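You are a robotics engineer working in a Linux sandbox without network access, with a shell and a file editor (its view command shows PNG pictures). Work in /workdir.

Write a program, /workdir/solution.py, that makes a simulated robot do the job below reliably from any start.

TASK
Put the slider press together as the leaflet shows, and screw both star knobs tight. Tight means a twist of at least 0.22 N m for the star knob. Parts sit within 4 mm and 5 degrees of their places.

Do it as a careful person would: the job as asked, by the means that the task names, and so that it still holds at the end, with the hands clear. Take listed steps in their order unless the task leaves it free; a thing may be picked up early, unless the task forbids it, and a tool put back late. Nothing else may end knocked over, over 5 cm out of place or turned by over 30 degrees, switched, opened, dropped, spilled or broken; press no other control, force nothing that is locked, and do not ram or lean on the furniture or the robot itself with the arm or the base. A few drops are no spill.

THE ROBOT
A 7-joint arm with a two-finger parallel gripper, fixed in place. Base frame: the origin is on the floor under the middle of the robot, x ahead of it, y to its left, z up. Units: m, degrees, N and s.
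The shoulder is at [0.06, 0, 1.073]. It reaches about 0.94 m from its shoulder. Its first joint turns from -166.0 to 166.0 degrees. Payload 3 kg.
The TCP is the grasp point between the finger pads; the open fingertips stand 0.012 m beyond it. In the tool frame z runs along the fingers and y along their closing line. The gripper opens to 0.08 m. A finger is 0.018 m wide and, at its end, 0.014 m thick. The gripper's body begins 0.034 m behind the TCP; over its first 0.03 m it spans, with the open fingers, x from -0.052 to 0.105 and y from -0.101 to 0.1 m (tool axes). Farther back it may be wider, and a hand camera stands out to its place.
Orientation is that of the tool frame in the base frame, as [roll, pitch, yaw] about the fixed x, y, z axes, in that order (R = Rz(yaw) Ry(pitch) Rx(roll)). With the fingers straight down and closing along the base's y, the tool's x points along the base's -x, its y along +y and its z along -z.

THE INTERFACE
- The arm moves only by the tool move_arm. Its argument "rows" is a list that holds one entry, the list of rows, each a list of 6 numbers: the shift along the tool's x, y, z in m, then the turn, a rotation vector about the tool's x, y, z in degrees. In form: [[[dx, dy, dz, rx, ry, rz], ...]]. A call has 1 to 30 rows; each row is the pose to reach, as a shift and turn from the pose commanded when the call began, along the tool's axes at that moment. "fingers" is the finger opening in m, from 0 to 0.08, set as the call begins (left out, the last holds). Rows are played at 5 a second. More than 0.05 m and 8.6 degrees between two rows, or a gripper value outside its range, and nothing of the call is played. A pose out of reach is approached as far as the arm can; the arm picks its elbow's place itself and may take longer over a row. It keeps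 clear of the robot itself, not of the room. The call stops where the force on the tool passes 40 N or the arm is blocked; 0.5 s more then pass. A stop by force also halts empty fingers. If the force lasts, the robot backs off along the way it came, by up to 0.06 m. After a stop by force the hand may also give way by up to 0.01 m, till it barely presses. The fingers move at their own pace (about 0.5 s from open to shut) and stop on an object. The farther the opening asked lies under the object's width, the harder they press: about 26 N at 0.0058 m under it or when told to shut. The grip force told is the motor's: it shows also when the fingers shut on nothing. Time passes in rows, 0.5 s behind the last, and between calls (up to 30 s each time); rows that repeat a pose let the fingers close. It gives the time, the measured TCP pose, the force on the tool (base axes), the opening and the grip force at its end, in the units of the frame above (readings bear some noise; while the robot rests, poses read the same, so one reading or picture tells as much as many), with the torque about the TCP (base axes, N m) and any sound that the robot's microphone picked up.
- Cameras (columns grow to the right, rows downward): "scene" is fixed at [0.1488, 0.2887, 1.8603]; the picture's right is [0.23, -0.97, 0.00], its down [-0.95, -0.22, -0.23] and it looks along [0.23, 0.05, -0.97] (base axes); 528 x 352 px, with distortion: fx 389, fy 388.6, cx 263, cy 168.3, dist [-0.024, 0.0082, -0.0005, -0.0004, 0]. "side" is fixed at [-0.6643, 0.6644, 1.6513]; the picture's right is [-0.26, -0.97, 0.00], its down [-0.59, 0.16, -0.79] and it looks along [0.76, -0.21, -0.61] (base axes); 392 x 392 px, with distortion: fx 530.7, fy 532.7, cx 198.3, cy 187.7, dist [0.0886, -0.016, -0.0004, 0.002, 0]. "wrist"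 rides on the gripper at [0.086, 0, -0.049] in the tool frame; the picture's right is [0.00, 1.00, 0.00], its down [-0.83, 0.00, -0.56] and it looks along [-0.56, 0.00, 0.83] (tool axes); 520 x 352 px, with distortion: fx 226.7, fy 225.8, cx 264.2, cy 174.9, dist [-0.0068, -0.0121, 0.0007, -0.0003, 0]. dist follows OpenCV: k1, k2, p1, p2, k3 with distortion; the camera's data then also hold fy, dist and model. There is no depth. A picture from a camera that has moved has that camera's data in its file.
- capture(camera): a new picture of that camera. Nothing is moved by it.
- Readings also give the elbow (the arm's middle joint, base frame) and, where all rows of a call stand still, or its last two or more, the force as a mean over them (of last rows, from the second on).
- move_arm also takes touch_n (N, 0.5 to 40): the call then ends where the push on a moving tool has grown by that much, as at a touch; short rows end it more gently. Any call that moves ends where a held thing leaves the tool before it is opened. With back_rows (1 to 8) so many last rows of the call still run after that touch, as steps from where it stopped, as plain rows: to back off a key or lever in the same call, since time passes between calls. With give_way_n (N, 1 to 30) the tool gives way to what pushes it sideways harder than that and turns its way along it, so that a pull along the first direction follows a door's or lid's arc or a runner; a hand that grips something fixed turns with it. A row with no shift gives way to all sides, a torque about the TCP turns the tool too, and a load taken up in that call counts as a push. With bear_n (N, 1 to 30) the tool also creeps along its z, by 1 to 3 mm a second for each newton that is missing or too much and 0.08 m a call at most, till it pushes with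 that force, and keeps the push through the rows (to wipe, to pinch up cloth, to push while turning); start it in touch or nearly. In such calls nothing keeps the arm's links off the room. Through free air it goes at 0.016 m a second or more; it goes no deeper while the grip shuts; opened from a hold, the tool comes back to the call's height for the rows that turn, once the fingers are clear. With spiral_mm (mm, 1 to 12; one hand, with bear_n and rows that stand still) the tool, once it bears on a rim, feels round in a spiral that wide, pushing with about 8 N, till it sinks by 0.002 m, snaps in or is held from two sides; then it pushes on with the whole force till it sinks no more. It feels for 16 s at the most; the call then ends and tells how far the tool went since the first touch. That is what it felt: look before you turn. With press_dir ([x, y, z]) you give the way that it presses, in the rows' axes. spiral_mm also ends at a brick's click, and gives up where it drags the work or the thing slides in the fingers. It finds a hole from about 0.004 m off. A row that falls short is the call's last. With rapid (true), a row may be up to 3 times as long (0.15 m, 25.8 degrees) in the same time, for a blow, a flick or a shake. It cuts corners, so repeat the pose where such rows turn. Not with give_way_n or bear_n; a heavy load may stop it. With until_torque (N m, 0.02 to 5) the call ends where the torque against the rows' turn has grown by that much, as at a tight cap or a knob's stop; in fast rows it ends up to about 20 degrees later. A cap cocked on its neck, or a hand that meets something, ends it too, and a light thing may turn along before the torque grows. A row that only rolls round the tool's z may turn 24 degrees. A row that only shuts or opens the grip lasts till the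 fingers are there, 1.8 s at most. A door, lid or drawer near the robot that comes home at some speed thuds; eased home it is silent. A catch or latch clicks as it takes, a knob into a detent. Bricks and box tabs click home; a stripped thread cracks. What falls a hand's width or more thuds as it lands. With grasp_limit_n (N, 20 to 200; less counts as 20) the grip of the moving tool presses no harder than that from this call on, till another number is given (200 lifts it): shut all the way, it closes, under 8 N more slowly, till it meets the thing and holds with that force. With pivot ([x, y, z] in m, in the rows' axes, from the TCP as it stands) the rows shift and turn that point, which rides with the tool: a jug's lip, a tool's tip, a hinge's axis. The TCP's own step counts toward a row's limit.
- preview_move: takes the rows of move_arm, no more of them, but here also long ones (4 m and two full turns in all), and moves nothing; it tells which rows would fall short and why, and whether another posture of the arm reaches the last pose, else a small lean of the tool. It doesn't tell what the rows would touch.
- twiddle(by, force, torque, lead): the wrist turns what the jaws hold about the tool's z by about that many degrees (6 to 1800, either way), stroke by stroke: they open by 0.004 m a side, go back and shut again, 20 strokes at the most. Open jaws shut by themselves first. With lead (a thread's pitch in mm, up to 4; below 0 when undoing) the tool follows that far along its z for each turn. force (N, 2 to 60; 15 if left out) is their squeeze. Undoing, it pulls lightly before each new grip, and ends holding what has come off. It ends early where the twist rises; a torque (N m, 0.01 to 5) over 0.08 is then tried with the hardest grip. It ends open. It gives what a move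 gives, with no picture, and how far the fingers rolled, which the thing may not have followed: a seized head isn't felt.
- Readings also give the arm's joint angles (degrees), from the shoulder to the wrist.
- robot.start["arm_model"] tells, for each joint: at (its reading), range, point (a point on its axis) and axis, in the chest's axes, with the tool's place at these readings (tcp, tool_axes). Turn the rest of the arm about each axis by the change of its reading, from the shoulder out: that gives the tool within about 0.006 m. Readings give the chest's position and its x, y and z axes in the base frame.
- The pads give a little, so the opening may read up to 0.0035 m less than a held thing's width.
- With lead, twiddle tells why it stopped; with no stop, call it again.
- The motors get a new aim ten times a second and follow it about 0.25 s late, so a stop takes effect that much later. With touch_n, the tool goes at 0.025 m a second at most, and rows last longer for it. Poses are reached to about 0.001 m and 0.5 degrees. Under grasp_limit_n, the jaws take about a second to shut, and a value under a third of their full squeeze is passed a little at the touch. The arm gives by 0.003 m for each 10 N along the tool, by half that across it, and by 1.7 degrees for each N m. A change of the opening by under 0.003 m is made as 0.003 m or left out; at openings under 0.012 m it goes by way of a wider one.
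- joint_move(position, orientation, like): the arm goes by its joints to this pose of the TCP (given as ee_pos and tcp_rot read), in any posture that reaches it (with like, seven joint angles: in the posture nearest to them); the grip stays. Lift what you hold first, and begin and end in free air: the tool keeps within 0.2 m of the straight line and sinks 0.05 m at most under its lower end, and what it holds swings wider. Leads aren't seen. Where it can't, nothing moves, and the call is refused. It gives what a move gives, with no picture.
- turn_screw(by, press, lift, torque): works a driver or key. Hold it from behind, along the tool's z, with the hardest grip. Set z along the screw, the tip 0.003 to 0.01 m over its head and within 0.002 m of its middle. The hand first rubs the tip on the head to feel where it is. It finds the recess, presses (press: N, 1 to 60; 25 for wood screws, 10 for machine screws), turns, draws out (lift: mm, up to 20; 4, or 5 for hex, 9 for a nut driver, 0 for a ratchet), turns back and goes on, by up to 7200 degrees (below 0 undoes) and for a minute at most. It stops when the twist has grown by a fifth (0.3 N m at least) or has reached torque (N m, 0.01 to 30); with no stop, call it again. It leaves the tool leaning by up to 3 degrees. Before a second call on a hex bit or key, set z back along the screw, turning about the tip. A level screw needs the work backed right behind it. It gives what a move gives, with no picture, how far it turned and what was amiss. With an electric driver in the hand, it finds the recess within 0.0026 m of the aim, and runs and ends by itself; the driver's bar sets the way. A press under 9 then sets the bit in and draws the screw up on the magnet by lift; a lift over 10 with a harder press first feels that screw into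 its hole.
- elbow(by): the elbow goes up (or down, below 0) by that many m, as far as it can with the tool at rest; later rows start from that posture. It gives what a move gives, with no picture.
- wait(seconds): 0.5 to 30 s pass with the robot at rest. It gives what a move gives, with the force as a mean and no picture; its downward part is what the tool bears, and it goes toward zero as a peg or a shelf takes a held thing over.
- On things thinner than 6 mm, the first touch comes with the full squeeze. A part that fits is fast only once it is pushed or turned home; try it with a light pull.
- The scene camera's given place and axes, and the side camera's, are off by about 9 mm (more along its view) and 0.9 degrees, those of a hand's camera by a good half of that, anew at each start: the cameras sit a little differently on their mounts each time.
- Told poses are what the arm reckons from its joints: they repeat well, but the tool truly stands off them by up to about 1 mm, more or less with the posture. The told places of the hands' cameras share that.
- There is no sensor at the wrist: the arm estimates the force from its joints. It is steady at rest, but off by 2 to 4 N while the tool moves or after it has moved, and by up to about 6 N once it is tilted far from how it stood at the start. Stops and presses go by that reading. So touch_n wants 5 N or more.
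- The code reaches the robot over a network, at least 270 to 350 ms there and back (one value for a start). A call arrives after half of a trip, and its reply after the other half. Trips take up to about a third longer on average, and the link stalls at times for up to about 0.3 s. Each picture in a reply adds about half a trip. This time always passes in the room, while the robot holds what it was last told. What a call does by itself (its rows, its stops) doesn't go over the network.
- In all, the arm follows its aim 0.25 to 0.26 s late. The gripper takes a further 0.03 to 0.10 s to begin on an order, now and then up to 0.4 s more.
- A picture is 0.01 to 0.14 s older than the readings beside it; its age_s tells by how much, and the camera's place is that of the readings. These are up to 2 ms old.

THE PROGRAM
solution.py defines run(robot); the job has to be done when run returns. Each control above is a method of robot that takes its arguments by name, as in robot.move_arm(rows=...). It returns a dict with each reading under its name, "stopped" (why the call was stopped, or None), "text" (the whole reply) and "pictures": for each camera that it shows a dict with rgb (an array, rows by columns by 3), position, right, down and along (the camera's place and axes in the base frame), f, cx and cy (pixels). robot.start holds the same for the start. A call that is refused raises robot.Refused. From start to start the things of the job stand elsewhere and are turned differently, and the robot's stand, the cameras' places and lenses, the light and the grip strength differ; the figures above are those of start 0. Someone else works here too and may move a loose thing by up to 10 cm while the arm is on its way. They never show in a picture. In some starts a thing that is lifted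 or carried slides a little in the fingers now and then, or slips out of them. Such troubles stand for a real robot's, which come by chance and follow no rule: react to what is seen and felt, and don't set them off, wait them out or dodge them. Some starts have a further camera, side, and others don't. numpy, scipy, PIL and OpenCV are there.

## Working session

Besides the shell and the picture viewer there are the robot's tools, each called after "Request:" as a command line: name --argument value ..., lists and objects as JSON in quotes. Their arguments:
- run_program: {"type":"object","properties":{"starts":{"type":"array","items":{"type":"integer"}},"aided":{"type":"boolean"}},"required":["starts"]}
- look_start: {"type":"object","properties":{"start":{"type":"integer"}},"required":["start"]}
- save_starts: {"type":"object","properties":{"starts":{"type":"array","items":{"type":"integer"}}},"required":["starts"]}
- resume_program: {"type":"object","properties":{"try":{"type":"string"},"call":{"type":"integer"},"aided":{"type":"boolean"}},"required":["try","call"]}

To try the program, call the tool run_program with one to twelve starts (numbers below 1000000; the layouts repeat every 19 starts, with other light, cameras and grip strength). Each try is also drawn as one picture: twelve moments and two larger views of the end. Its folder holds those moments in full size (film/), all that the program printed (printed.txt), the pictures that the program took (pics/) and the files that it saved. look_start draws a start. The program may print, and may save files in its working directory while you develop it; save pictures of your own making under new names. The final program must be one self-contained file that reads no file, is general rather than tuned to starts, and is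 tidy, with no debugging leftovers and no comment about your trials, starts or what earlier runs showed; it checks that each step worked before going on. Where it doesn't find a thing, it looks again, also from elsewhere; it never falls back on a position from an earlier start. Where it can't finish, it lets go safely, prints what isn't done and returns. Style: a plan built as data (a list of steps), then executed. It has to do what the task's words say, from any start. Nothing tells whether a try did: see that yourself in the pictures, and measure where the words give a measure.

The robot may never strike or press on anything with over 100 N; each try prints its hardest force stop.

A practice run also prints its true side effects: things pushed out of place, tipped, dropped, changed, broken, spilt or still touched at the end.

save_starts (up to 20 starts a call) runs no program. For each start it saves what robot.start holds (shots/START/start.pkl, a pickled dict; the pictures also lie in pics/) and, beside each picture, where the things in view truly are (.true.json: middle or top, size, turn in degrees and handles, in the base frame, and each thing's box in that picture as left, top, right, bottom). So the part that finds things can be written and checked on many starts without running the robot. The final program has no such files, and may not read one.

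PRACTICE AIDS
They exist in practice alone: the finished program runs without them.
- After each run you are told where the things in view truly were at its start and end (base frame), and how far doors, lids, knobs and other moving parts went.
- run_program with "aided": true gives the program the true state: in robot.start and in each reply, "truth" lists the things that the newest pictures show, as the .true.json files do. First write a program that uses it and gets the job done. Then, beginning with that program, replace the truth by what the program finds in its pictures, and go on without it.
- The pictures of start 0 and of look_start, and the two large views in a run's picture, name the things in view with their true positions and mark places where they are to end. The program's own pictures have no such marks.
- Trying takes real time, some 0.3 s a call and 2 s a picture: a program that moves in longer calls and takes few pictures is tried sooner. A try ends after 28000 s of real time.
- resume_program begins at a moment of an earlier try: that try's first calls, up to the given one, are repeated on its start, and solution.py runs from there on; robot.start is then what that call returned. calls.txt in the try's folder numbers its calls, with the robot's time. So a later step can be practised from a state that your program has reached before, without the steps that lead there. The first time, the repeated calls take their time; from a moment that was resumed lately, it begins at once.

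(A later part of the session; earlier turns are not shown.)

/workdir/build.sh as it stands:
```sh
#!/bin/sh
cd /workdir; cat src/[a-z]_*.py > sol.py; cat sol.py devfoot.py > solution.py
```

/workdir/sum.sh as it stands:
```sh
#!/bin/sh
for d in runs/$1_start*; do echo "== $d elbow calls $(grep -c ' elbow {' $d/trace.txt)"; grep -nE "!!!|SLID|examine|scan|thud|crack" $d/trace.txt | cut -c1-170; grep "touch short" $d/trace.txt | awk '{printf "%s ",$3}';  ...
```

Request:
run_program --starts '[1000,1001,1002,1003,1004,1005,1006,1007,1008,1009]'

```text
start 1000: the program ran to its end; ended at 1072 s after 367 calls; force stops 0; side effects: none; picture: runs/031_start1000/film.png
truly, at the start (base frame, m): press base middle [0.475, 0.396, 0.793], turned -28.0 degrees; floor disc middle [0.153, 0.631, 0.75], turned -45.0 degrees; mould ring middle [0.281, 0.767, 0.763], turned 33.0 degrees; patty punch middle [0.071, 0.679, 0.774], turned -178.0 degrees; floor disc middle [0.267, 0.663, 0.75], turned 59.0 degrees; mould ring middle [0.422, 0.664, 0.763], turned -81.0 degrees; patty punch middle [0.644, 0.26, 0.778], turned -45.0 degrees; floor disc middle [0.313, 0.59, 0.75], turned -136.0 degrees; mould ring middle [0.135, 0.742, 0.759], turned -132.0 degrees; patty punch middle [0.703, 0.201, 0.778], turned -45.0 degrees; floor disc middle [0.212, 0.573, 0.75], turned -45.0 degrees; mould ring middle [0.263, 0.512, 0.763], turned 163.0 degrees; patty punch middle [0.681, 0.104, 0.778], turned -72.0 degrees; pressure plate middle [0.783, 0.281, 0.767], turned -45.0 degrees; spacer sleeve middle [0.736, 0.027, 0.771], turned -179.0 degrees; spacer sleeve middle [0.865, 0.121, 0.771], turned 15.0 degrees
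truly, at the end (base frame, m): press base middle [0.473, 0.396, 0.793], turned -28.0 degrees; floor disc middle [0.532, 0.413, 0.764], turned -72.0 degrees; mould ring middle [0.413, 0.38, 0.777], turned 40.0 degrees; patty punch middle [0.491, 0.339, 0.804], turned 126.0 degrees; floor disc middle [0.491, 0.338, 0.764], turned 22.0 degrees; mould ring middle [0.531, 0.412, 0.777], turned -92.0 degrees; patty punch middle [0.413, 0.38, 0.804], turned -42.0 degrees; floor disc middle [0.455, 0.455, 0.764], turned -175.0 degrees; mould ring middle [0.455, 0.455, 0.777], turned -173.0 degrees; patty punch middle [0.455, 0.455, 0.804], turned -32.0 degrees; floor disc middle [0.414, 0.38, 0.764], turned -69.0 degrees; mould ring middle [0.491, 0.338, 0.777], turned 126.0 degrees; patty punch middle [0.532, 0.412, 0.804], turned -31.0 degrees; pressure plate middle [0.473, 0.397, 0.843], turned -28.0 degrees; spacer sleeve middle [0.564, 0.347, 0.789], turned -152.0 degrees; spacer sleeve middle [0.381, 0.445, 0.789], turned 48.0 degrees
seat star knob, attempt 1: stopped in row 6: the force on the tool changed by as much as was asked; the commanded pose now lies on the row's line, as far along as the tool got

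start 1001: the program ran to its end; ended at 1087 s after 369 calls; force stops 0; side effects: none; picture: runs/031_start1001/film.png
truly, at the start (base frame, m): press base middle [0.448, 0.442, 0.793], turned 179.0 degrees; floor disc middle [0.12, 0.698, 0.75], turned 7.0 degrees; mould ring middle [0.218, 0.752, 0.763], turned 46.0 degrees; patty punch middle [0.38, 0.694, 0.778], turned -45.0 degrees; floor disc middle [0.235, 0.549, 0.75], turned -45.0 degrees; mould ring middle [0.315, 0.639, 0.763], turned 126.0 degrees; patty punch middle [0.609, 0.295, 0.778], turned -45.0 degrees; floor disc middle [0.249, 0.68, 0.75], turned -45.0 degrees; mould ring middle [0.151, 0.827, 0.759], turned 130.0 degrees; patty punch middle [0.668, 0.236, 0.778], turned -45.0 degrees; floor disc middle [0.156, 0.585, 0.75], turned 99.0 degrees; mould ring middle [0.321, 0.752, 0.763], turned -45.0 degrees; patty punch middle [0.842, 0.151, 0.774], turned -176.0 degrees; pressure plate middle [0.747, 0.316, 0.767], turned -45.0 degrees; spacer sleeve middle [0.561, 0.182, 0.775], turned 167.0 degrees; spacer sleeve middle [0.655, 0.081, 0.775], turned -96.0 degrees
truly, at the end (base frame, m): press base middle [0.448, 0.441, 0.793], turned 179.0 degrees; floor disc middle [0.403, 0.485, 0.764], turned -47.0 degrees; mould ring middle [0.491, 0.398, 0.777], turned 0.0 degrees; patty punch middle [0.404, 0.485, 0.804], turned -53.0 degrees; floor disc middle [0.492, 0.484, 0.764], turned -35.0 degrees; mould ring middle [0.492, 0.483, 0.777], turned 132.0 degrees; patty punch middle [0.491, 0.398, 0.804], turned -33.0 degrees; floor disc middle [0.491, 0.397, 0.764], turned -87.0 degrees; mould ring middle [0.405, 0.398, 0.777], turned 165.0 degrees; patty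 punch middle [0.492, 0.483, 0.804], turned 11.0 degrees; floor disc middle [0.404, 0.398, 0.764], turned 150.0 degrees; mould ring middle [0.404, 0.485, 0.777], turned -18.0 degrees; patty punch middle [0.405, 0.399, 0.804], turned -113.0 degrees; pressure plate middle [0.448, 0.442, 0.843], turned -1.0 degrees; spacer sleeve middle [0.551, 0.439, 0.789], turned -170.0 degrees; spacer sleeve middle [0.344, 0.442, 0.789], turned -36.0 degrees
seat ring, attempt 1: something is not where it was

start 1002: the program ran to its end; ended at 1018 s after 345 calls; force stops 0; side effects: none; picture: runs/031_start1002/film.png
truly, at the start (base frame, m): press base middle [0.496, 0.44, 0.793], turned 148.0 degrees; floor disc middle [0.094, 0.61, 0.75], turned -45.0 degrees; mould ring middle [0.165, 0.682, 0.763], turned -45.0 degrees; patty punch middle [0.355, 0.638, 0.778], turned -45.0 degrees; floor disc middle [0.212, 0.493, 0.75], turned -45.0 degrees; mould ring middle [0.284, 0.566, 0.763], turned -45.0 degrees; patty punch middle [0.609, 0.224, 0.778], turned -45.0 degrees; floor disc middle [0.225, 0.624, 0.75], turned -45.0 degrees; mould ring middle [0.207, 0.751, 0.763], turned -122.0 degrees; patty punch middle [0.668, 0.165, 0.778], turned -45.0 degrees; floor disc middle [0.153, 0.551, 0.75], turned -45.0 degrees; mould ring middle [0.306, 0.694, 0.763], turned 53.0 degrees; patty punch middle [0.726, 0.107, 0.778], turned -45.0 degrees; pressure plate middle [0.747, 0.245, 0.767], turned -45.0 degrees; spacer sleeve middle [0.787, 0.03, 0.771], turned 159.0 degrees; spacer sleeve middle [0.715, -0.028, 0.771], turned -16.0 degrees
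truly, at the end (base frame, m): press base middle [0.495, 0.44, 0.793], turned 148.0 degrees; floor disc middle [0.509, 0.38, 0.764], turned -111.0 degrees; mould ring middle [0.48, 0.5, 0.777], turned -98.0 degrees; patty punch middle [0.481, 0.5, 0.804], turned -85.0 degrees; floor disc middle [0.434, 0.427, 0.764], turned -79.0 degrees; mould ring middle [0.434, 0.427, 0.777], turned -45.0 degrees; patty punch middle [0.509, 0.38, 0.804], turned -35.0 degrees; floor disc middle [0.48, 0.5, 0.764], turned -101.0 degrees; mould ring middle [0.509, 0.38, 0.777], turned -172.0 degrees; patty punch middle [0.434, 0.428, 0.804], turned -20.0 degrees; floor disc middle [0.555, 0.453, 0.764], turned -79.0 degrees; mould ring middle [0.554, 0.453, 0.777], turned 32.0 degrees; patty punch middle [0.554, 0.453, 0.804], turned -7.0 degrees; pressure plate middle [0.495, 0.44, 0.843], turned -32.0 degrees; spacer sleeve middle [0.583, 0.384, 0.789], turned -167.0 degrees; spacer sleeve middle [0.407, 0.495, 0.789], turned 45.0 degrees

start 1003: the program ran to its end; ended at 1037 s after 346 calls; force stops 0; side effects: none; picture: runs/031_start1003/film.png
truly, at the start (base frame, m): press base middle [0.492, 0.351, 0.793], turned -126.0 degrees; floor disc middle [0.153, 0.561, 0.75], turned -45.0 degrees; mould ring middle [0.226, 0.633, 0.763], turned -45.0 degrees; patty punch middle [0.415, 0.588, 0.778], turned -45.0 degrees; floor disc middle [0.213, 0.493, 0.75], turned 138.0 degrees; mould ring middle [0.343, 0.515, 0.763], turned -45.0 degrees; patty punch middle [0.617, 0.177, 0.778], turned -43.0 degrees; floor disc middle [0.267, 0.559, 0.75], turned 99.0 degrees; mould ring middle [0.298, 0.705, 0.763], turned -45.0 degrees; patty punch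 middle [0.677, 0.121, 0.778], turned -43.0 degrees; floor disc middle [0.189, 0.712, 0.746], turned -112.0 degrees; mould ring middle [0.356, 0.646, 0.763], turned -45.0 degrees; patty punch middle [0.84, 0.018, 0.774], turned -17.0 degrees; pressure plate middle [0.754, 0.203, 0.767], turned -43.0 degrees; spacer sleeve middle [0.609, 0.096, 0.775], turned -84.0 degrees; spacer sleeve middle [0.677, 0.034, 0.775], turned -8.0 degrees
truly, at the end (base frame, m): press base middle [0.492, 0.35, 0.793], turned -126.0 degrees; floor disc middle [0.501, 0.289, 0.764], turned -84.0 degrees; mould ring middle [0.483, 0.411, 0.777], turned -116.0 degrees; patty punch middle [0.433, 0.339, 0.804], turned -74.0 degrees; floor disc middle [0.432, 0.34, 0.764], turned 99.0 degrees; mould ring middle [0.502, 0.289, 0.777], turned -62.0 degrees; patty punch middle [0.484, 0.411, 0.804], turned -22.0 degrees; floor disc middle [0.553, 0.361, 0.764], turned 46.0 degrees; mould ring middle [0.432, 0.339, 0.777], turned 2.0 degrees; patty punch middle [0.502, 0.289, 0.804], turned -10.0 degrees; floor disc middle [0.483, 0.411, 0.764], turned -168.0 degrees; mould ring middle [0.553, 0.36, 0.777], turned -91.0 degrees; patty punch middle [0.553, 0.361, 0.804], turned 22.0 degrees; pressure plate middle [0.492, 0.35, 0.843], turned 54.0 degrees; spacer sleeve middle [0.431, 0.266, 0.789], turned -56.0 degrees; spacer sleeve middle [0.552, 0.435, 0.789], turned 40.0 degrees

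start 1004: the program ran to its end; ended at 1173 s after 394 calls; force stops 0; side effects: none; picture: runs/031_start1004/film.png
truly, at the start (base frame, m): press base middle [0.438, 0.297, 0.793], turned 144.0 degrees; floor disc middle [0.123, 0.55, 0.75], turned -7.0 degrees; mould ring middle [0.242, 0.658, 0.763], turned -41.0 degrees; patty punch middle [0.415, 0.601, 0.778], turned -43.0 degrees; floor disc middle [0.277, 0.451, 0.75], turned -43.0 degrees; mould ring middle [0.346, 0.526, 0.763], turned -43.0 degrees; patty punch middle [0.628, 0.164, 0.778], turned 127.0 degrees; floor disc middle [0.285, 0.582, 0.75], turned -43.0 degrees; mould ring middle [0.293, 0.713, 0.763], turned -43.0 degrees; patty punch middle [0.739, 0.1, 0.778], turned 118.0 degrees; floor disc middle [0.228, 0.513, 0.75], turned 106.0 degrees; mould ring middle [0.354, 0.657, 0.763], turned -43.0 degrees; patty punch middle [0.829, -0.003, 0.774], turned -149.0 degrees; pressure plate middle [0.783, 0.21, 0.767], turned -45.0 degrees; spacer sleeve middle [0.603, 0.084, 0.775], turned 44.0 degrees; spacer sleeve middle [0.74, -0.092, 0.771], turned -168.0 degrees
truly, at the end (base frame, m): press base middle [0.436, 0.297, 0.793], turned 144.0 degrees; floor disc middle [0.496, 0.307, 0.764], turned -39.0 degrees; mould ring middle [0.495, 0.307, 0.777], turned -69.0 degrees; patty punch middle [0.424, 0.359, 0.804], turned -80.0 degrees; floor disc middle [0.425, 0.359, 0.764], turned -95.0 degrees; mould ring middle [0.374, 0.289, 0.777], turned -33.0 degrees; patty punch middle [0.496, 0.308, 0.804], turned 153.0 degrees; floor disc middle [0.447, 0.238, 0.764], turned -83.0 degrees; mould ring middle [0.424, 0.359, 0.777], turned -89.0 degrees; patty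 punch middle [0.446, 0.239, 0.804], turned 131.0 degrees; floor disc middle [0.375, 0.289, 0.764], turned 81.0 degrees; mould ring middle [0.446, 0.238, 0.777], turned -116.0 degrees; patty punch middle [0.374, 0.289, 0.804], turned -101.0 degrees; pressure plate middle [0.436, 0.298, 0.843], turned -35.0 degrees; spacer sleeve middle [0.351, 0.358, 0.789], turned 96.0 degrees; spacer sleeve middle [0.52, 0.237, 0.789], turned -112.0 degrees
seat floor disc, attempt 1: the base is not where it was

start 1005: the program ran to its end; ended at 1032 s after 347 calls; force stops 0; side effects: none; picture: runs/031_start1005/film.png
truly, at the start (base frame, m): press base middle [0.48, 0.496, 0.793], turned -46.0 degrees; floor disc middle [0.114, 0.657, 0.75], turned -41.0 degrees; mould ring middle [0.189, 0.623, 0.763], turned 135.0 degrees; patty punch middle [0.362, 0.69, 0.778], turned -25.0 degrees; floor disc middle [0.244, 0.687, 0.75], turned -83.0 degrees; mould ring middle [0.306, 0.627, 0.763], turned -41.0 degrees; patty punch middle [0.597, 0.278, 0.778], turned -33.0 degrees; floor disc middle [0.097, 0.759, 0.746], turned -59.0 degrees; mould ring middle [0.239, 0.804, 0.763], turned 142.0 degrees; patty punch middle [0.665, 0.242, 0.778], turned -45.0 degrees; floor disc middle [0.24, 0.553, 0.75], turned 26.0 degrees; mould ring middle [0.31, 0.758, 0.763], turned -41.0 degrees; patty punch middle [0.741, 0.169, 0.778], turned -122.0 degrees; pressure plate middle [0.745, 0.322, 0.767], turned -45.0 degrees; spacer sleeve middle [0.572, 0.187, 0.775], turned -26.0 degrees; spacer sleeve middle [0.778, 0.116, 0.771], turned -41.0 degrees
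truly, at the end (base frame, m): press base middle [0.478, 0.496, 0.793], turned -46.0 degrees; floor disc middle [0.476, 0.435, 0.764], turned -114.0 degrees; mould ring middle [0.476, 0.435, 0.777], turned 70.0 degrees; patty punch middle [0.478, 0.559, 0.804], turned -85.0 degrees; floor disc middle [0.479, 0.558, 0.764], turned -143.0 degrees; mould ring middle [0.539, 0.494, 0.777], turned -79.0 degrees; patty punch middle [0.476, 0.436, 0.804], turned -54.0 degrees; floor disc middle [0.415, 0.498, 0.764], turned -109.0 degrees; mould ring middle [0.415, 0.498, 0.777], turned 119.0 degrees; patty punch middle [0.539, 0.495, 0.804], turned -35.0 degrees; floor disc middle [0.539, 0.495, 0.764], turned -10.0 degrees; mould ring middle [0.478, 0.558, 0.777], turned -6.0 degrees; patty punch middle [0.415, 0.499, 0.804], turned -82.0 degrees; pressure plate middle [0.477, 0.496, 0.843], turned -46.0 degrees; spacer sleeve middle [0.549, 0.421, 0.789], turned -4.0 degrees; spacer sleeve middle [0.406, 0.571, 0.789], turned 10.0 degrees

start 1006: the program ran to its end; ended at 1126 s after 372 calls; force stops 0; side effects: none; picture: runs/031_start1006/film.png
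truly, at the start (base frame, m): press base middle [0.532, 0.354, 0.793], turned -155.0 degrees; floor disc middle [0.268, 0.6, 0.75], turned -156.0 degrees; mould ring middle [0.126, 0.589, 0.759], turned 138.0 degrees; patty punch middle [0.45, 0.552, 0.778], turned -45.0 degrees; floor disc middle [0.28, 0.389, 0.75], turned -72.0 degrees; mould ring middle [0.378, 0.48, 0.763], turned -45.0 degrees; patty punch middle [0.925, 0.021, 0.774], turned -74.0 degrees; floor disc middle [0.32, 0.539, 0.75], turned -45.0 degrees; mould ring middle [0.222, 0.684, 0.759], turned -19.0 degrees; patty punch middle [0.718, 0.085, 0.778], turned 82.0 degrees; floor disc middle [0.223, 0.476, 0.75], turned -15.0 degrees; mould ring middle [0.383, 0.642, 0.763], turned -15.0 degrees; patty punch middle [0.761, 0.004, 0.778], turned -9.0 degrees; pressure plate middle [0.818, 0.175, 0.767], turned -45.0 degrees; spacer sleeve middle [0.677, 0.15, 0.775], turned -45.0 degrees; spacer sleeve middle [0.766, -0.108, 0.771], turned -150.0 degrees
truly, at the end (base frame, m): press base middle [0.531, 0.354, 0.793], turned -155.0 degrees; floor disc middle [0.473, 0.374, 0.764], turned -165.0 degrees; mould ring middle [0.589, 0.334, 0.777], turned 92.0 degrees; patty punch middle [0.473, 0.374, 0.804], turned -13.0 degrees; floor disc middle [0.509, 0.297, 0.764], turned -94.0 degrees; mould ring middle [0.509, 0.296, 0.777], turned -97.0 degrees; patty punch middle [0.509, 0.295, 0.804], turned -7.0 degrees; floor disc middle [0.552, 0.411, 0.764], turned -95.0 degrees; mould ring middle [0.473, 0.374, 0.777], turned -98.0 degrees; patty punch middle [0.59, 0.334, 0.804], turned 100.0 degrees; floor disc middle [0.589, 0.334, 0.764], turned -32.0 degrees; mould ring middle [0.552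, 0.412, 0.777], turned -87.0 degrees; patty punch middle [0.553, 0.412, 0.804], turned 8.0 degrees; pressure plate middle [0.531, 0.354, 0.843], turned 25.0 degrees; spacer sleeve middle [0.437, 0.31, 0.789], turned -4.0 degrees; spacer sleeve middle [0.624, 0.398, 0.789], turned -101.0 degrees
seat floor disc, attempt 1: the fingers shut to 0 mm, not on the floor disc

start 1007: the program ran to its end; ended at 1095 s after 368 calls; force stops 1, the hardest at 40 N; side effects: none; picture: runs/031_start1007/film.png
truly, at the start (base frame, m): press base middle [0.497, 0.385, 0.793], turned -140.0 degrees; floor disc middle [0.072, 0.673, 0.746], turned 72.0 degrees; mould ring middle [0.19, 0.668, 0.763], turned -45.0 degrees; patty punch middle [0.38, 0.623, 0.778], turned -45.0 degrees; floor disc middle [0.235, 0.479, 0.75], turned -45.0 degrees; mould ring middle [0.308, 0.551, 0.763], turned -45.0 degrees; patty punch middle [0.601, 0.183, 0.778], turned -117.0 degrees; floor disc middle [0.261, 0.619, 0.75], turned 19.0 degrees; mould ring middle [0.262, 0.74, 0.763], turned -45.0 degrees; patty punch middle [0.675, 0.15, 0.778], turned -42.0 degrees; floor disc middle [0.141, 0.594, 0.75], turned 69.0 degrees; mould ring middle [0.321, 0.682, 0.763], turned -45.0 degrees; patty punch middle [0.752, 0.092, 0.778], turned -28.0 degrees; pressure plate middle [0.75, 0.234, 0.767], turned -42.0 degrees; spacer sleeve middle [0.581, 0.093, 0.775], turned -121.0 degrees; spacer sleeve middle [0.717, 0.016, 0.775], turned 100.0 degrees
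truly, at the end (base frame, m): press base middle [0.496, 0.385, 0.793], turned -140.0 degrees; floor disc middle [0.434, 0.389, 0.764], turned -6.0 degrees; mould ring middle [0.435, 0.389, 0.777], turned -19.0 degrees; patty punch middle [0.557, 0.382, 0.804], turned -66.0 degrees; floor disc middle [0.489, 0.324, 0.764], turned -91.0 degrees; mould ring middle [0.557, 0.381, 0.777], turned -74.0 degrees; patty punch middle [0.489, 0.325, 0.804], turned -107.0 degrees; floor disc middle [0.557, 0.381, 0.764], turned -8.0 degrees; mould ring middle [0.501, 0.447, 0.777], turned -133.0 degrees; patty punch middle [0.502, 0.447, 0.804], turned -26.0 degrees; floor disc middle [0.501, 0.447, 0.764], turned 16.0 degrees; mould ring middle [0.488, 0.324, 0.777], turned -86.0 degrees; patty punch middle [0.435, 0.39, 0.804], turned -24.0 degrees; pressure plate middle [0.496, 0.385, 0.843], turned 40.0 degrees; spacer sleeve middle [0.416, 0.318, 0.789], turned -92.0 degrees; spacer sleeve middle [0.575, 0.451, 0.789], turned 130.0 degrees
seat ring, attempt 1: something is not where it was

start 1008: the program ran to its end; ended at 1025 s after 347 calls; force stops 0; side effects: none; picture: runs/031_start1008/film.png
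truly, at the start (base frame, m): press base middle [0.391, 0.46, 0.793], turned 92.0 degrees; floor disc middle [0.018, 0.665, 0.75], turned -50.0 degrees; mould ring middle [0.039, 0.788, 0.759], turned 114.0 degrees; patty punch middle [0.309, 0.694, 0.778], turned -45.0 degrees; floor disc middle [0.178, 0.577, 0.75], turned -49.0 degrees; mould ring middle [0.237, 0.622, 0.763], turned -45.0 degrees; patty punch middle [0.538, 0.295, 0.778], turned -45.0 degrees; floor disc middle [0.178, 0.68, 0.75], turned -45.0 degrees; mould ring middle [0.192, 0.819, 0.763], turned 4.0 degrees; patty punch middle [0.597, 0.236, 0.778], turned -45.0 degrees; floor disc middle [0.082, 0.587, 0.75], turned -123.0 degrees; mould ring middle [0.25, 0.752, 0.763], turned -45.0 degrees; patty punch middle [0.641, 0.027, 0.774], turned 59.0 degrees; pressure plate middle [0.677, 0.316, 0.767], turned -45.0 degrees; spacer sleeve middle [0.633, 0.177, 0.775], turned -50.0 degrees; spacer sleeve middle [0.7, 0.175, 0.775], turned -50.0 degrees
truly, at the end (base frame, m): press base middle [0.39, 0.459, 0.793], turned 92.0 degrees; floor disc middle [0.345, 0.502, 0.764], turned -85.0 degrees; mould ring middle [0.431, 0.505, 0.777], turned 91.0 degrees; patty punch middle [0.434, 0.416, 0.804], turned -31.0 degrees; floor disc middle [0.348, 0.414, 0.764], turned -48.0 degrees; mould ring middle [0.434, 0.417, 0.777], turned -34.0 degrees; patty punch middle [0.349, 0.414, 0.804], turned -12.0 degrees; floor disc middle [0.434, 0.417, 0.764], turned -42.0 degrees; mould ring middle [0.345, 0.502, 0.777], turned -35.0 degrees; patty punch middle [0.345, 0.503, 0.804], turned -16.0 degrees; floor disc middle [0.431, 0.506, 0.764], turned -87.0 degrees; mould ring middle [0.349, 0.414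, 0.777], turned -140.0 degrees; patty punch middle [0.432, 0.505, 0.804], turned 127.0 degrees; pressure plate middle [0.39, 0.46, 0.843], turned -88.0 degrees; spacer sleeve middle [0.393, 0.356, 0.789], turned -23.0 degrees; spacer sleeve middle [0.386, 0.564, 0.789], turned -11.0 degrees

start 1009: the program ran to its end; ended at 1018 s after 346 calls; force stops 0; side effects: none; picture: runs/031_start1009/film.png
truly, at the start (base frame, m): press base middle [0.389, 0.363, 0.793], turned -113.0 degrees; floor disc middle [0.031, 0.577, 0.75], turned 164.0 degrees; mould ring middle [0.148, 0.461, 0.763], turned 1.0 degrees; patty punch middle [0.309, 0.623, 0.778], turned -45.0 degrees; floor disc middle [0.163, 0.584, 0.75], turned 137.0 degrees; mould ring middle [0.237, 0.551, 0.763], turned -45.0 degrees; patty punch middle [0.538, 0.224, 0.778], turned -45.0 degrees; floor disc middle [-0.037, 0.629, 0.746], turned 133.0 degrees; mould ring middle [0.192, 0.74, 0.763], turned -45.0 degrees; patty punch middle [0.643, 0.114, 0.778], turned 139.0 degrees; floor disc middle [0.112, 0.689, 0.75], turned -112.0 degrees; mould ring middle [0.25, 0.682, 0.763], turned -45.0 degrees; patty punch middle [0.651, -0.037, 0.774], turned 161.0 degrees; pressure plate middle [0.677, 0.245, 0.767], turned -45.0 degrees; spacer sleeve middle [0.494, 0.085, 0.775], turned 109.0 degrees; spacer sleeve middle [0.712, 0.022, 0.771], turned -145.0 degrees
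truly, at the end (base frame, m): press base middle [0.387, 0.362, 0.793], turned -113.0 degrees; floor disc middle [0.364, 0.419, 0.764], turned 170.0 degrees; mould ring middle [0.331, 0.338, 0.777], turned 46.0 degrees; patty punch middle [0.331, 0.338, 0.804], turned -80.0 degrees; floor disc middle [0.409, 0.304, 0.764], turned 113.0 degrees; mould ring middle [0.444, 0.385, 0.777], turned -75.0 degrees; patty punch middle [0.364, 0.418, 0.804], turned -19.0 degrees; floor disc middle [0.331, 0.338, 0.764], turned 67.0 degrees; mould ring middle [0.41, 0.304, 0.777], turned -68.0 degrees; patty punch middle [0.41, 0.305, 0.804], turned -178.0 degrees; floor disc middle [0.443, 0.385, 0.764], turned -163.0 degrees; mould ring middle [0.364, 0.418, 0.777], turned -102.0 degrees; patty punch middle [0.443, 0.386, 0.804], turned -159.0 degrees; pressure plate middle [0.388, 0.362, 0.843], turned 67.0 degrees; spacer sleeve middle [0.346, 0.266, 0.789], turned 132.0 degrees; spacer sleeve middle [0.427, 0.457, 0.789], turned -83.0 degrees
```

```bash
cd /workdir; md5sum solution.py sol.py runs/031_start1007/solution.py; ls runs/031_start1007; head -5 runs/031_start1007/calls.txt; grep -n -i "stop\|force" runs/031_start1007/calls.txt | head -40; cat runs/031_start1007/printed.txt | cut -c1-200; tail -22 runs/031_start1007/calls.txt
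```

```text
443a32bd50247c87039252e897102b79  solution.py
443a32bd50247c87039252e897102b79  sol.py
443a32bd50247c87039252e897102b79  runs/031_start1007/solution.py
calls.txt
film
film.png
pics
printed.txt
solution.py
1 4.5 s move_arm
2 4.9 s capture
3 9.0 s move_arm
4 9.4 s capture
5 13.9 s move_arm
seat ring, attempt 1: something is not where it was
347 887.6 s move_arm
348 888.0 s capture
349 889.5 s move_arm
350 889.9 s capture
351 891.4 s move_arm
352 892.7 s move_arm
353 895.5 s move_arm
354 897.2 s move_arm
355 898.6 s move_arm
356 899.0 s capture
357 901.1 s move_arm
358 901.6 s capture
359 904.5 s move_arm
360 906.7 s move_arm
361 970.0 s twiddle
362 1032.5 s twiddle
363 1066.9 s twiddle
364 1078.8 s twiddle
365 1090.4 s twiddle
366 1091.9 s move_arm
367 1092.2 s capture
368 1095.1 s move_arm
```

```bash
cd /workdir; python3 - <<'E'
import cv2,glob,numpy as np
ims=[]
for s in range(1000,1010):
    f=sorted(glob.glob(f'runs/031_start{s}/pics/*_wrist.png'),key=lambda x:int(x.split('/')[-1].split('_')[0]))[-1]
    im=cv2.imread(f)[::-1,::-1].copy()
    cv2.putText(im,f'{s} {f.split("/")[-1]}',(4,16),0,.55,(0,255,255),1);ims.append(im)
ims+= [0*ims[0]]*2
cv2.imwrite('v/a.png',np.vstack([np.hstack(ims[i:i+3]) for i in range(0,12,3)]))
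E
```

```text
(no output)
```

View /workdir/v/a.png

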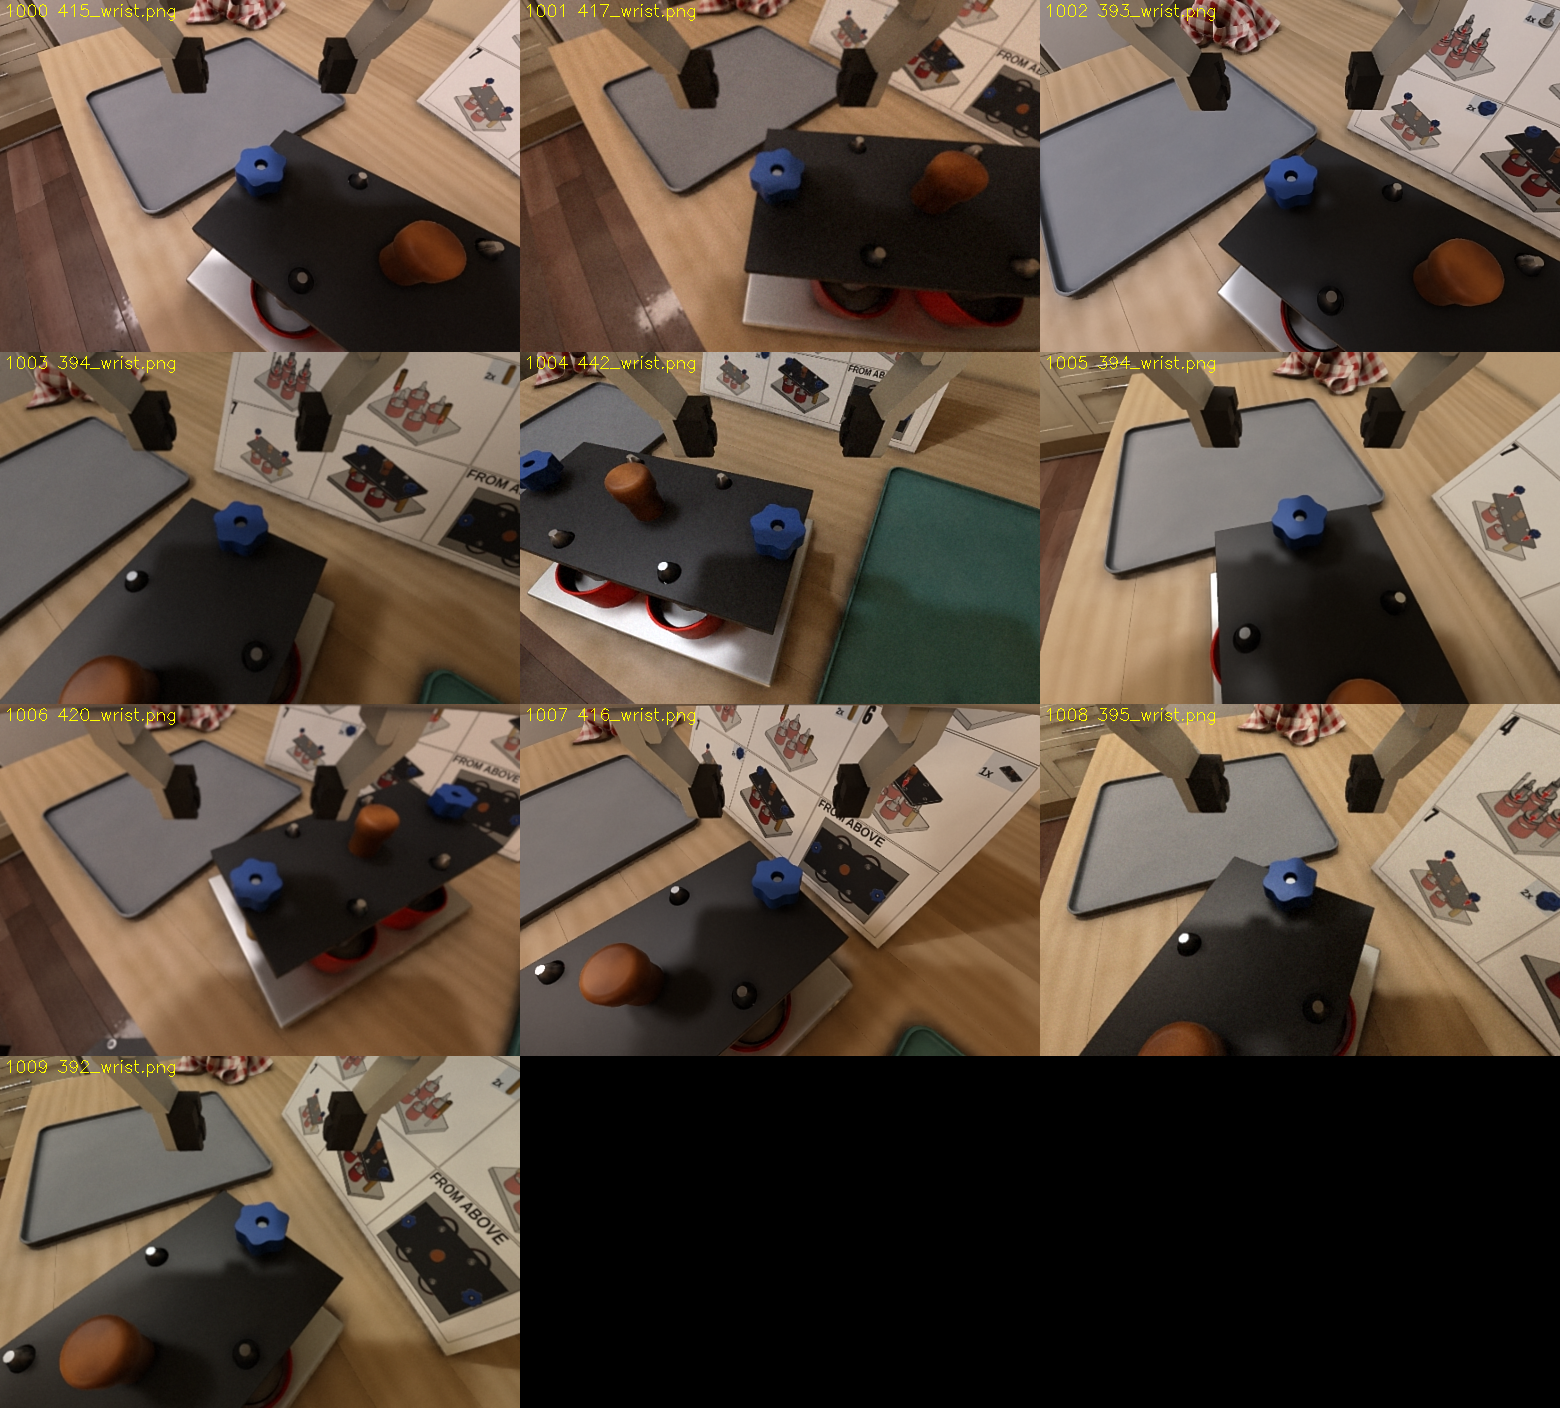

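```bash
cd /workdir; python3 - <<'E'
import cv2,glob,numpy as np
ims=[]
for s in range(1000,1010):
    f=sorted(glob.glob(f'runs/031_start{s}/film/*.png'))[-1]
    im=cv2.imread(f);print(im.shape,end=' ')
    h,w=im.shape[:2]
    im=cv2.resize(im[int(h*.1):int(h*.7),int(w*.25):int(w*.8)],(480,350),interpolation=cv2.INTER_CUBIC)
    cv2.putText(im,f'{s} {f.split("/")[-1]}',(4,16),0,.55,(0,255,255),1);ims.append(im)
ims+= [0*ims[0]]*2
cv2.imwrite('v/a.png',np.vstack([np.hstack(ims[i:i+3]) for i in range(0,12,3)]))
E
echo; for s in 1000 1001 1002 1003 1004 1005 1006 1007 1008 1009; do awk -v s=$s 'BEGIN{printf s": "}{if($4=="twiddle"||$4=="elbow")printf "%s%.0f ",substr($4,1,1),$2-t; t=$2}END{print ""}' runs/031_start$s/calls.txt; done
```

```text
(400, 640, 3) (400, 640, 3) (400, 640, 3) (400, 640, 3) (400, 640, 3) (400, 640, 3) (400, 640, 3) (400, 640, 3) (400, 640, 3) (400, 640, 3) 
1000: t63 t60 t34 t12 t12 t65 t63 t34 t12 t11 
1001: t64 t61 t35 t12 t12 t67 t64 t34 t11 t11 
1002: t65 t61 t34 t11 t12 t64 t62 t34 t12 t12 
1003: t61 t62 t34 t11 t12 t65 t60 t34 t11 t12 
1004: e2 t66 t63 t35 t12 t12 t65 t61 t34 t12 t12 
1005: t66 t60 t34 t11 t13 t65 t62 t34 t11 t11 
1006: e2 t63 t61 t35 t12 t12 t63 t62 t34 t12 t11 
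1007: t62 t61 t34 t11 t12 t63 t62 t34 t12 t12 
1008: t64 t60 t33 t11 t12 t63 t62 t34 t11 t12 
1009: t61 t62 t35 t12 t12 t64 t61 t34 t11 t12 
```

View /workdir/v/a.png

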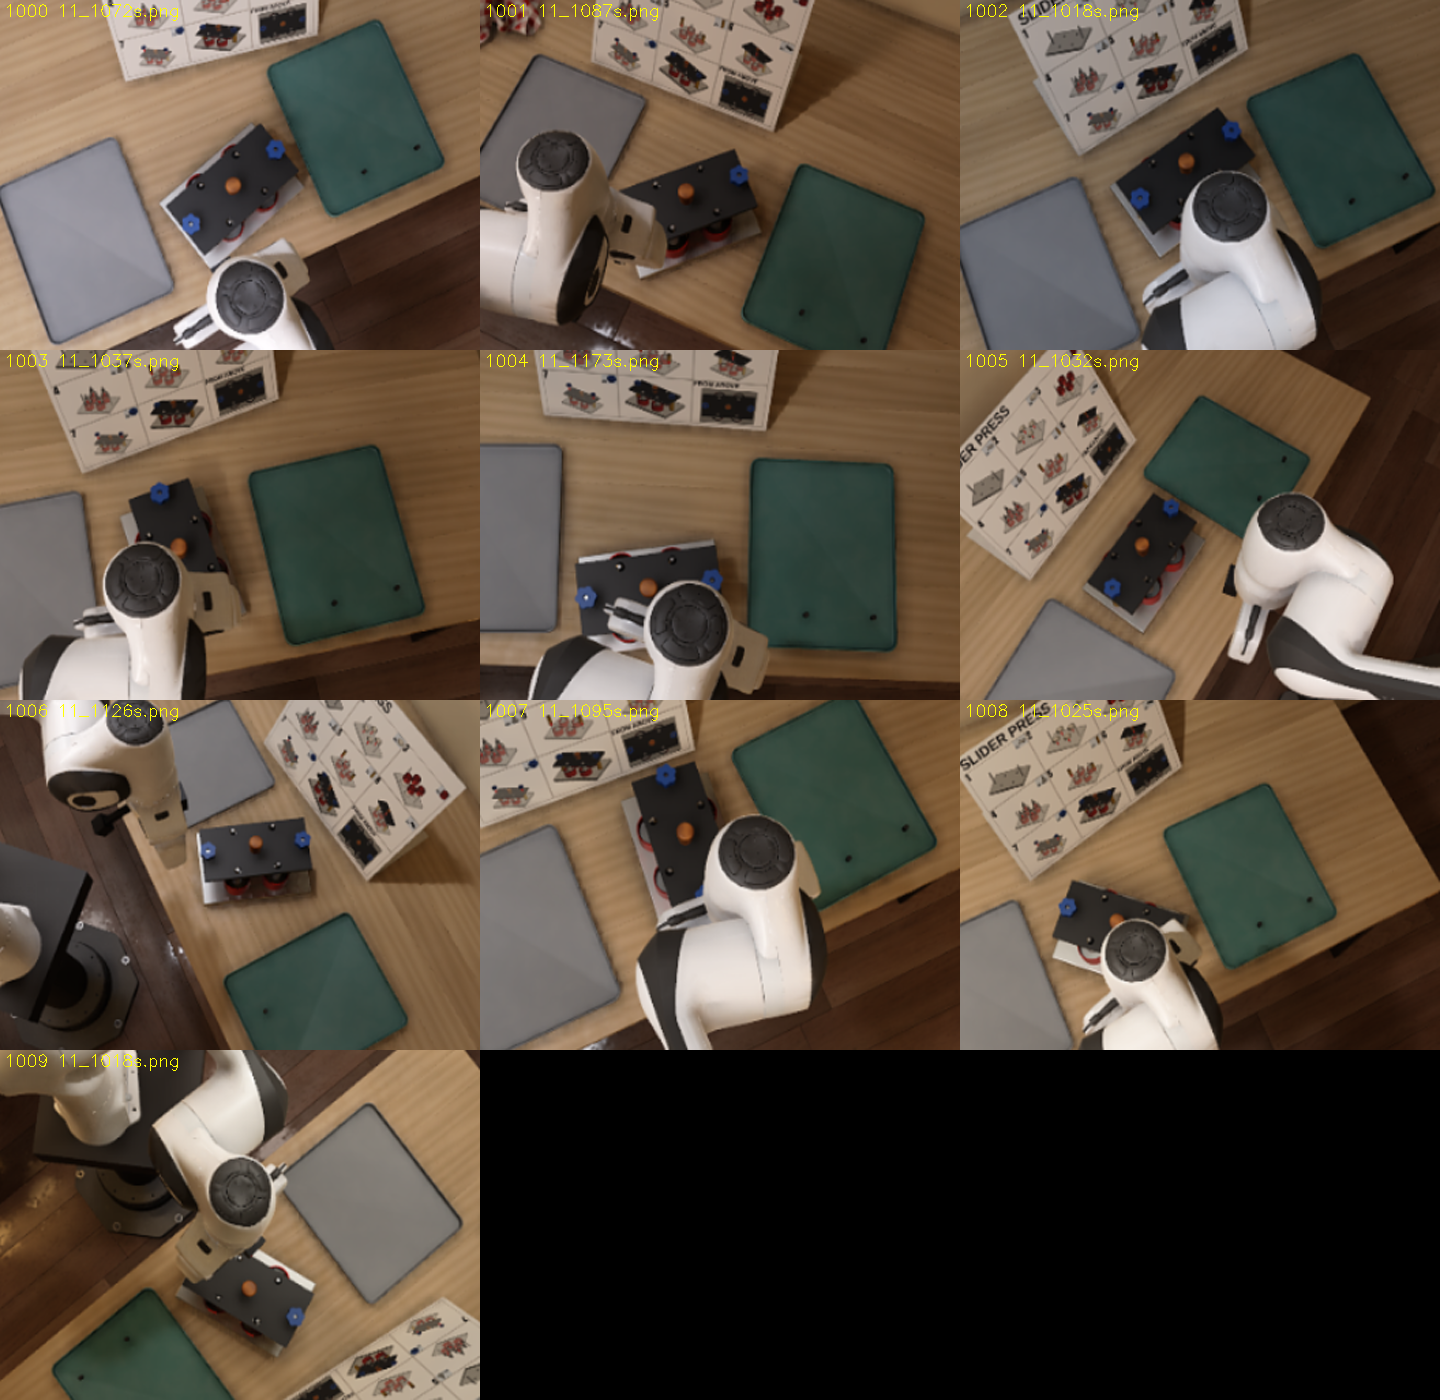

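```bash
cd /workdir; cp sol.py old/final_443a32bd.py; ./build.sh; md5sum sol.py
```

```text
443a32bd50247c87039252e897102b79  sol.py
```

Request:
run_program --starts '[1007,1000,1004]' --aided true

```text
start 1007: the program ran to its end; ended at 1129 s after 373 calls; force stops 0; side effects: none; picture: runs/032_start1007/film.png
truly, at the start (base frame, m): press base middle [0.497, 0.385, 0.793], turned -140.0 degrees; floor disc middle [0.072, 0.673, 0.746], turned 72.0 degrees; mould ring middle [0.19, 0.668, 0.763], turned -45.0 degrees; patty punch middle [0.38, 0.623, 0.778], turned -45.0 degrees; floor disc middle [0.235, 0.479, 0.75], turned -45.0 degrees; mould ring middle [0.308, 0.551, 0.763], turned -45.0 degrees; patty punch middle [0.601, 0.183, 0.778], turned -117.0 degrees; floor disc middle [0.261, 0.619, 0.75], turned 19.0 degrees; mould ring middle [0.262, 0.74, 0.763], turned -45.0 degrees; patty punch middle [0.675, 0.15, 0.778], turned -42.0 degrees; floor disc middle [0.141, 0.594, 0.75], turned 69.0 degrees; mould ring middle [0.321, 0.682, 0.763], turned -45.0 degrees; patty punch middle [0.752, 0.092, 0.778], turned -28.0 degrees; pressure plate middle [0.75, 0.234, 0.767], turned -42.0 degrees; spacer sleeve middle [0.581, 0.093, 0.775], turned -121.0 degrees; spacer sleeve middle [0.717, 0.016, 0.775], turned 100.0 degrees
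truly, at the end (base frame, m): press base middle [0.495, 0.385, 0.793], turned -140.0 degrees; floor disc middle [0.435, 0.389, 0.764], turned -6.0 degrees; mould ring middle [0.434, 0.39, 0.777], turned -21.0 degrees; patty punch middle [0.556, 0.382, 0.804], turned -65.0 degrees; floor disc middle [0.49, 0.325, 0.764], turned -89.0 degrees; mould ring middle [0.556, 0.382, 0.777], turned -82.0 degrees; patty punch middle [0.434, 0.39, 0.804], turned -126.0 degrees; floor disc middle [0.557, 0.381, 0.764], turned -12.0 degrees; mould ring middle [0.501, 0.448, 0.777], turned -124.0 degrees; patty punch middle [0.502, 0.448, 0.804], turned -27.0 degrees; floor disc middle [0.501, 0.447, 0.764], turned -6.0 degrees; mould ring middle [0.489, 0.325, 0.777], turned -91.0 degrees; patty punch middle [0.489, 0.325, 0.804], turned 77.0 degrees; pressure plate middle [0.496, 0.386, 0.843], turned 40.0 degrees; spacer sleeve middle [0.416, 0.318, 0.789], turned -94.0 degrees; spacer sleeve middle [0.575, 0.452, 0.789], turned 138.0 degrees
seat punch, attempt 1: stopped in row 4: the held thing left the tool; the commanded pose is now the measured one

start 1000: the program ran to its end; ended at 1366 s after 518 calls; force stops 0; side effects: none; picture: runs/032_start1000/film.png
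truly, at the start (base frame, m): press base middle [0.475, 0.396, 0.793], turned -28.0 degrees; floor disc middle [0.153, 0.631, 0.75], turned -45.0 degrees; mould ring middle [0.281, 0.767, 0.763], turned 33.0 degrees; patty punch middle [0.071, 0.679, 0.774], turned -178.0 degrees; floor disc middle [0.267, 0.663, 0.75], turned 59.0 degrees; mould ring middle [0.422, 0.664, 0.763], turned -81.0 degrees; patty punch middle [0.644, 0.26, 0.778], turned -45.0 degrees; floor disc middle [0.313, 0.59, 0.75], turned -136.0 degrees; mould ring middle [0.135, 0.742, 0.759], turned -132.0 degrees; patty punch middle [0.703, 0.201, 0.778], turned -45.0 degrees; floor disc middle [0.212, 0.573, 0.75], turned -45.0 degrees; mould ring middle [0.263, 0.512, 0.763], turned 163.0 degrees; patty punch middle [0.681, 0.104, 0.778], turned -72.0 degrees; pressure plate middle [0.783, 0.281, 0.767], turned -45.0 degrees; spacer sleeve middle [0.736, 0.027, 0.771], turned -179.0 degrees; spacer sleeve middle [0.865, 0.121, 0.771], turned 15.0 degrees
truly, at the end (base frame, m): press base middle [0.474, 0.396, 0.793], turned -28.0 degrees; floor disc middle [0.532, 0.413, 0.764], turned -71.0 degrees; mould ring middle [0.415, 0.379, 0.777], turned 38.0 degrees; patty punch middle [0.493, 0.337, 0.804], turned 127.0 degrees; floor disc middle [0.492, 0.338, 0.764], turned 24.0 degrees; mould ring middle [0.532, 0.413, 0.777], turned -89.0 degrees; patty punch middle [0.416, 0.379, 0.804], turned 20.0 degrees; floor disc middle [0.455, 0.455, 0.764], turned -79.0 degrees; mould ring middle [0.455, 0.454, 0.777], turned -173.0 degrees; patty punch middle [0.455, 0.454, 0.804], turned -28.0 degrees; floor disc middle [0.415, 0.379, 0.764], turned -74.0 degrees; mould ring middle [0.493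, 0.337, 0.777], turned 127.0 degrees; patty punch middle [0.533, 0.413, 0.804], turned -25.0 degrees; pressure plate middle [0.475, 0.395, 0.843], turned -28.0 degrees; spacer sleeve middle [0.565, 0.346, 0.789], turned -143.0 degrees; spacer sleeve middle [0.382, 0.444, 0.789], turned -21.0 degrees
seat punch, attempt 1: stopped in row 5: the held thing left the tool; the commanded pose is now the measured one
seat sleeve, attempt 1: stopped in row 4: the held thing left the tool; the commanded pose is now the measured one

start 1004: the program ran to its end; ended at 1144 s after 379 calls; force stops 0; side effects: none; picture: runs/032_start1004/film.png
truly, at the start (base frame, m): press base middle [0.438, 0.297, 0.793], turned 144.0 degrees; floor disc middle [0.123, 0.55, 0.75], turned -7.0 degrees; mould ring middle [0.242, 0.658, 0.763], turned -41.0 degrees; patty punch middle [0.415, 0.601, 0.778], turned -43.0 degrees; floor disc middle [0.277, 0.451, 0.75], turned -43.0 degrees; mould ring middle [0.346, 0.526, 0.763], turned -43.0 degrees; patty punch middle [0.628, 0.164, 0.778], turned 127.0 degrees; floor disc middle [0.285, 0.582, 0.75], turned -43.0 degrees; mould ring middle [0.293, 0.713, 0.763], turned -43.0 degrees; patty punch middle [0.739, 0.1, 0.778], turned 118.0 degrees; floor disc middle [0.228, 0.513, 0.75], turned 106.0 degrees; mould ring middle [0.354, 0.657, 0.763], turned -43.0 degrees; patty punch middle [0.829, -0.003, 0.774], turned -149.0 degrees; pressure plate middle [0.783, 0.21, 0.767], turned -45.0 degrees; spacer sleeve middle [0.603, 0.084, 0.775], turned 44.0 degrees; spacer sleeve middle [0.74, -0.092, 0.771], turned -168.0 degrees
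truly, at the end (base frame, m): press base middle [0.437, 0.297, 0.793], turned 144.0 degrees; floor disc middle [0.375, 0.289, 0.764], turned -16.0 degrees; mould ring middle [0.375, 0.289, 0.777], turned -44.0 degrees; patty punch middle [0.446, 0.238, 0.804], turned -80.0 degrees; floor disc middle [0.446, 0.237, 0.764], turned -97.0 degrees; mould ring middle [0.496, 0.307, 0.777], turned -64.0 degrees; patty punch middle [0.375, 0.29, 0.804], turned 153.0 degrees; floor disc middle [0.426, 0.359, 0.764], turned -90.0 degrees; mould ring middle [0.446, 0.238, 0.777], turned -114.0 degrees; patty punch middle [0.426, 0.36, 0.804], turned 133.0 degrees; floor disc middle [0.497, 0.307, 0.764], turned 82.0 degrees; mould ring middle [0.426, 0.36, 0.777], turned -90.0 degrees; patty punch middle [0.496, 0.308, 0.804], turned -110.0 degrees; pressure plate middle [0.436, 0.298, 0.843], turned -36.0 degrees; spacer sleeve middle [0.521, 0.236, 0.789], turned 67.0 degrees; spacer sleeve middle [0.352, 0.358, 0.789], turned -83.0 degrees
seat floor disc, attempt 1: the base is not where it was
```

```bash
cd /workdir; cp sol.py solution.py; ./sum.sh 032 | cut -c1-220; grep -n "stopped" runs/032_start1007/trace.txt | grep -v "changed by as much" | cut -c1-420
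```

```text
== runs/032_start1000 elbow calls 1
329:!!! TROUBLE stopped in row 5: the held thing left the tool; the commanded pose is now the measured one
349:   examine punch True d [0.2, 0.4, 0.0] at [652.6, 258.1, 778.5] ev 0.74 truth-est [2.4, -0.1, -0.5] tilt 0/0.0
413:!!! TROUBLE stopped in row 4: the held thing left the tool; the commanded pose is now the measured one
434:   scan sleeve 89 9s [([901.0, 95.0, 751.0], 89)]
442:   examine sleeve True d [0.5, 0.2, -0.2] at [901.2, 95.3, 750.5] ev 0.69 truth-est [1.8, -0.3, -0.5] tilt 90/89.4
-0.4 -0.2 -0.2 2.4 -0.5 0.2 -0.1 0.2 -0.3 -0.1 0.4 -0.1 -0.2 -0.3 44.8 39.1 34.2 0.6 28.4 28.4 16.5 16.5 16.8 16.8 16.5 16.5 21.0 17.2 15.9 15.9 20.0 15.5 15.5 15.9 15.9 16.0 16.1 15.9 15.8 26.4 26.5 26.8 17.3 15.4 15.4 
1050: |900: |209:the |1:the tw|40: |1060: |900: |209:the |1:the tw|1:the tw|
== runs/032_start1004 elbow calls 1
35:!!! TROUBLE the base is not where it was
62:   examine floor disc True d [-0.3, 0.5, -1.2] at [285.0, 580.2, 748.6] ev 0.88 truth-est [0.0, 0.8, 1.4] tilt 0/1.3
-0.3 -0.1 -0.0 -1.3 -0.1 0.0 -0.1 -0.2 -0.3 0.1 0.0 0.2 -0.1 66.1 0.2 0.1 0.4 7.8 -0.5 7.4 -0.4 
1060: |900: |208:the |0:the tw|40: |1020: |900: |260:the |1:the tw|1:the tw|
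== runs/032_start1007 elbow calls 0
251:!!! TROUBLE stopped in row 4: the held thing left the tool; the commanded pose is now the measured one
272:   examine punch True d [0.3, -0.2, 0.0] at [600.2, 181.7, 778.5] ev 0.77 truth-est [-0.2, 1.3, -0.5] tilt 0/0.0
389:   hold sleeve was [0.2, 0.0, 59.5] d [0.0, 0.0, 2.4] rot [0.0, 0.0, 0.0] ev 0.69 truth-est [-0.8, 0.4, -0.6] tilt 0/0.4 SLID
0.2 0.3 -0.8 -0.2 -0.1 -0.1 -0.1 1.5 1.2 -0.0 0.3 -0.0 -0.1 0.2 0.0 0.5 7.3 -0.4 -0.6 
1020: |900: |235:the |1:the tw|1:the tw|1040: |900: |208:the |1:the tw|1:the tw|
250:#174 t373 seat/insert/travel/rise move_arm {'rows': '5:[0.6, -0.0, -121.0, -0.0, -0.0, 0.0]'} -> [602.8, 184.1, 878.0] [-180.0, -0.3, -139.9] F[-0.9, 0.3, -1.1] T[0.08, 0.11, -0.11] w0.0 g17 j[24.0, 20.0, -5.0, 122.0, 3.0, 38.0, -23.0] stopped in row 4: the held thing left the tool; the commanded pose is now the measured one 
251:!!! TROUBLE stopped in row 4: the held thing left the tool; the commanded pose is now the measured one
```

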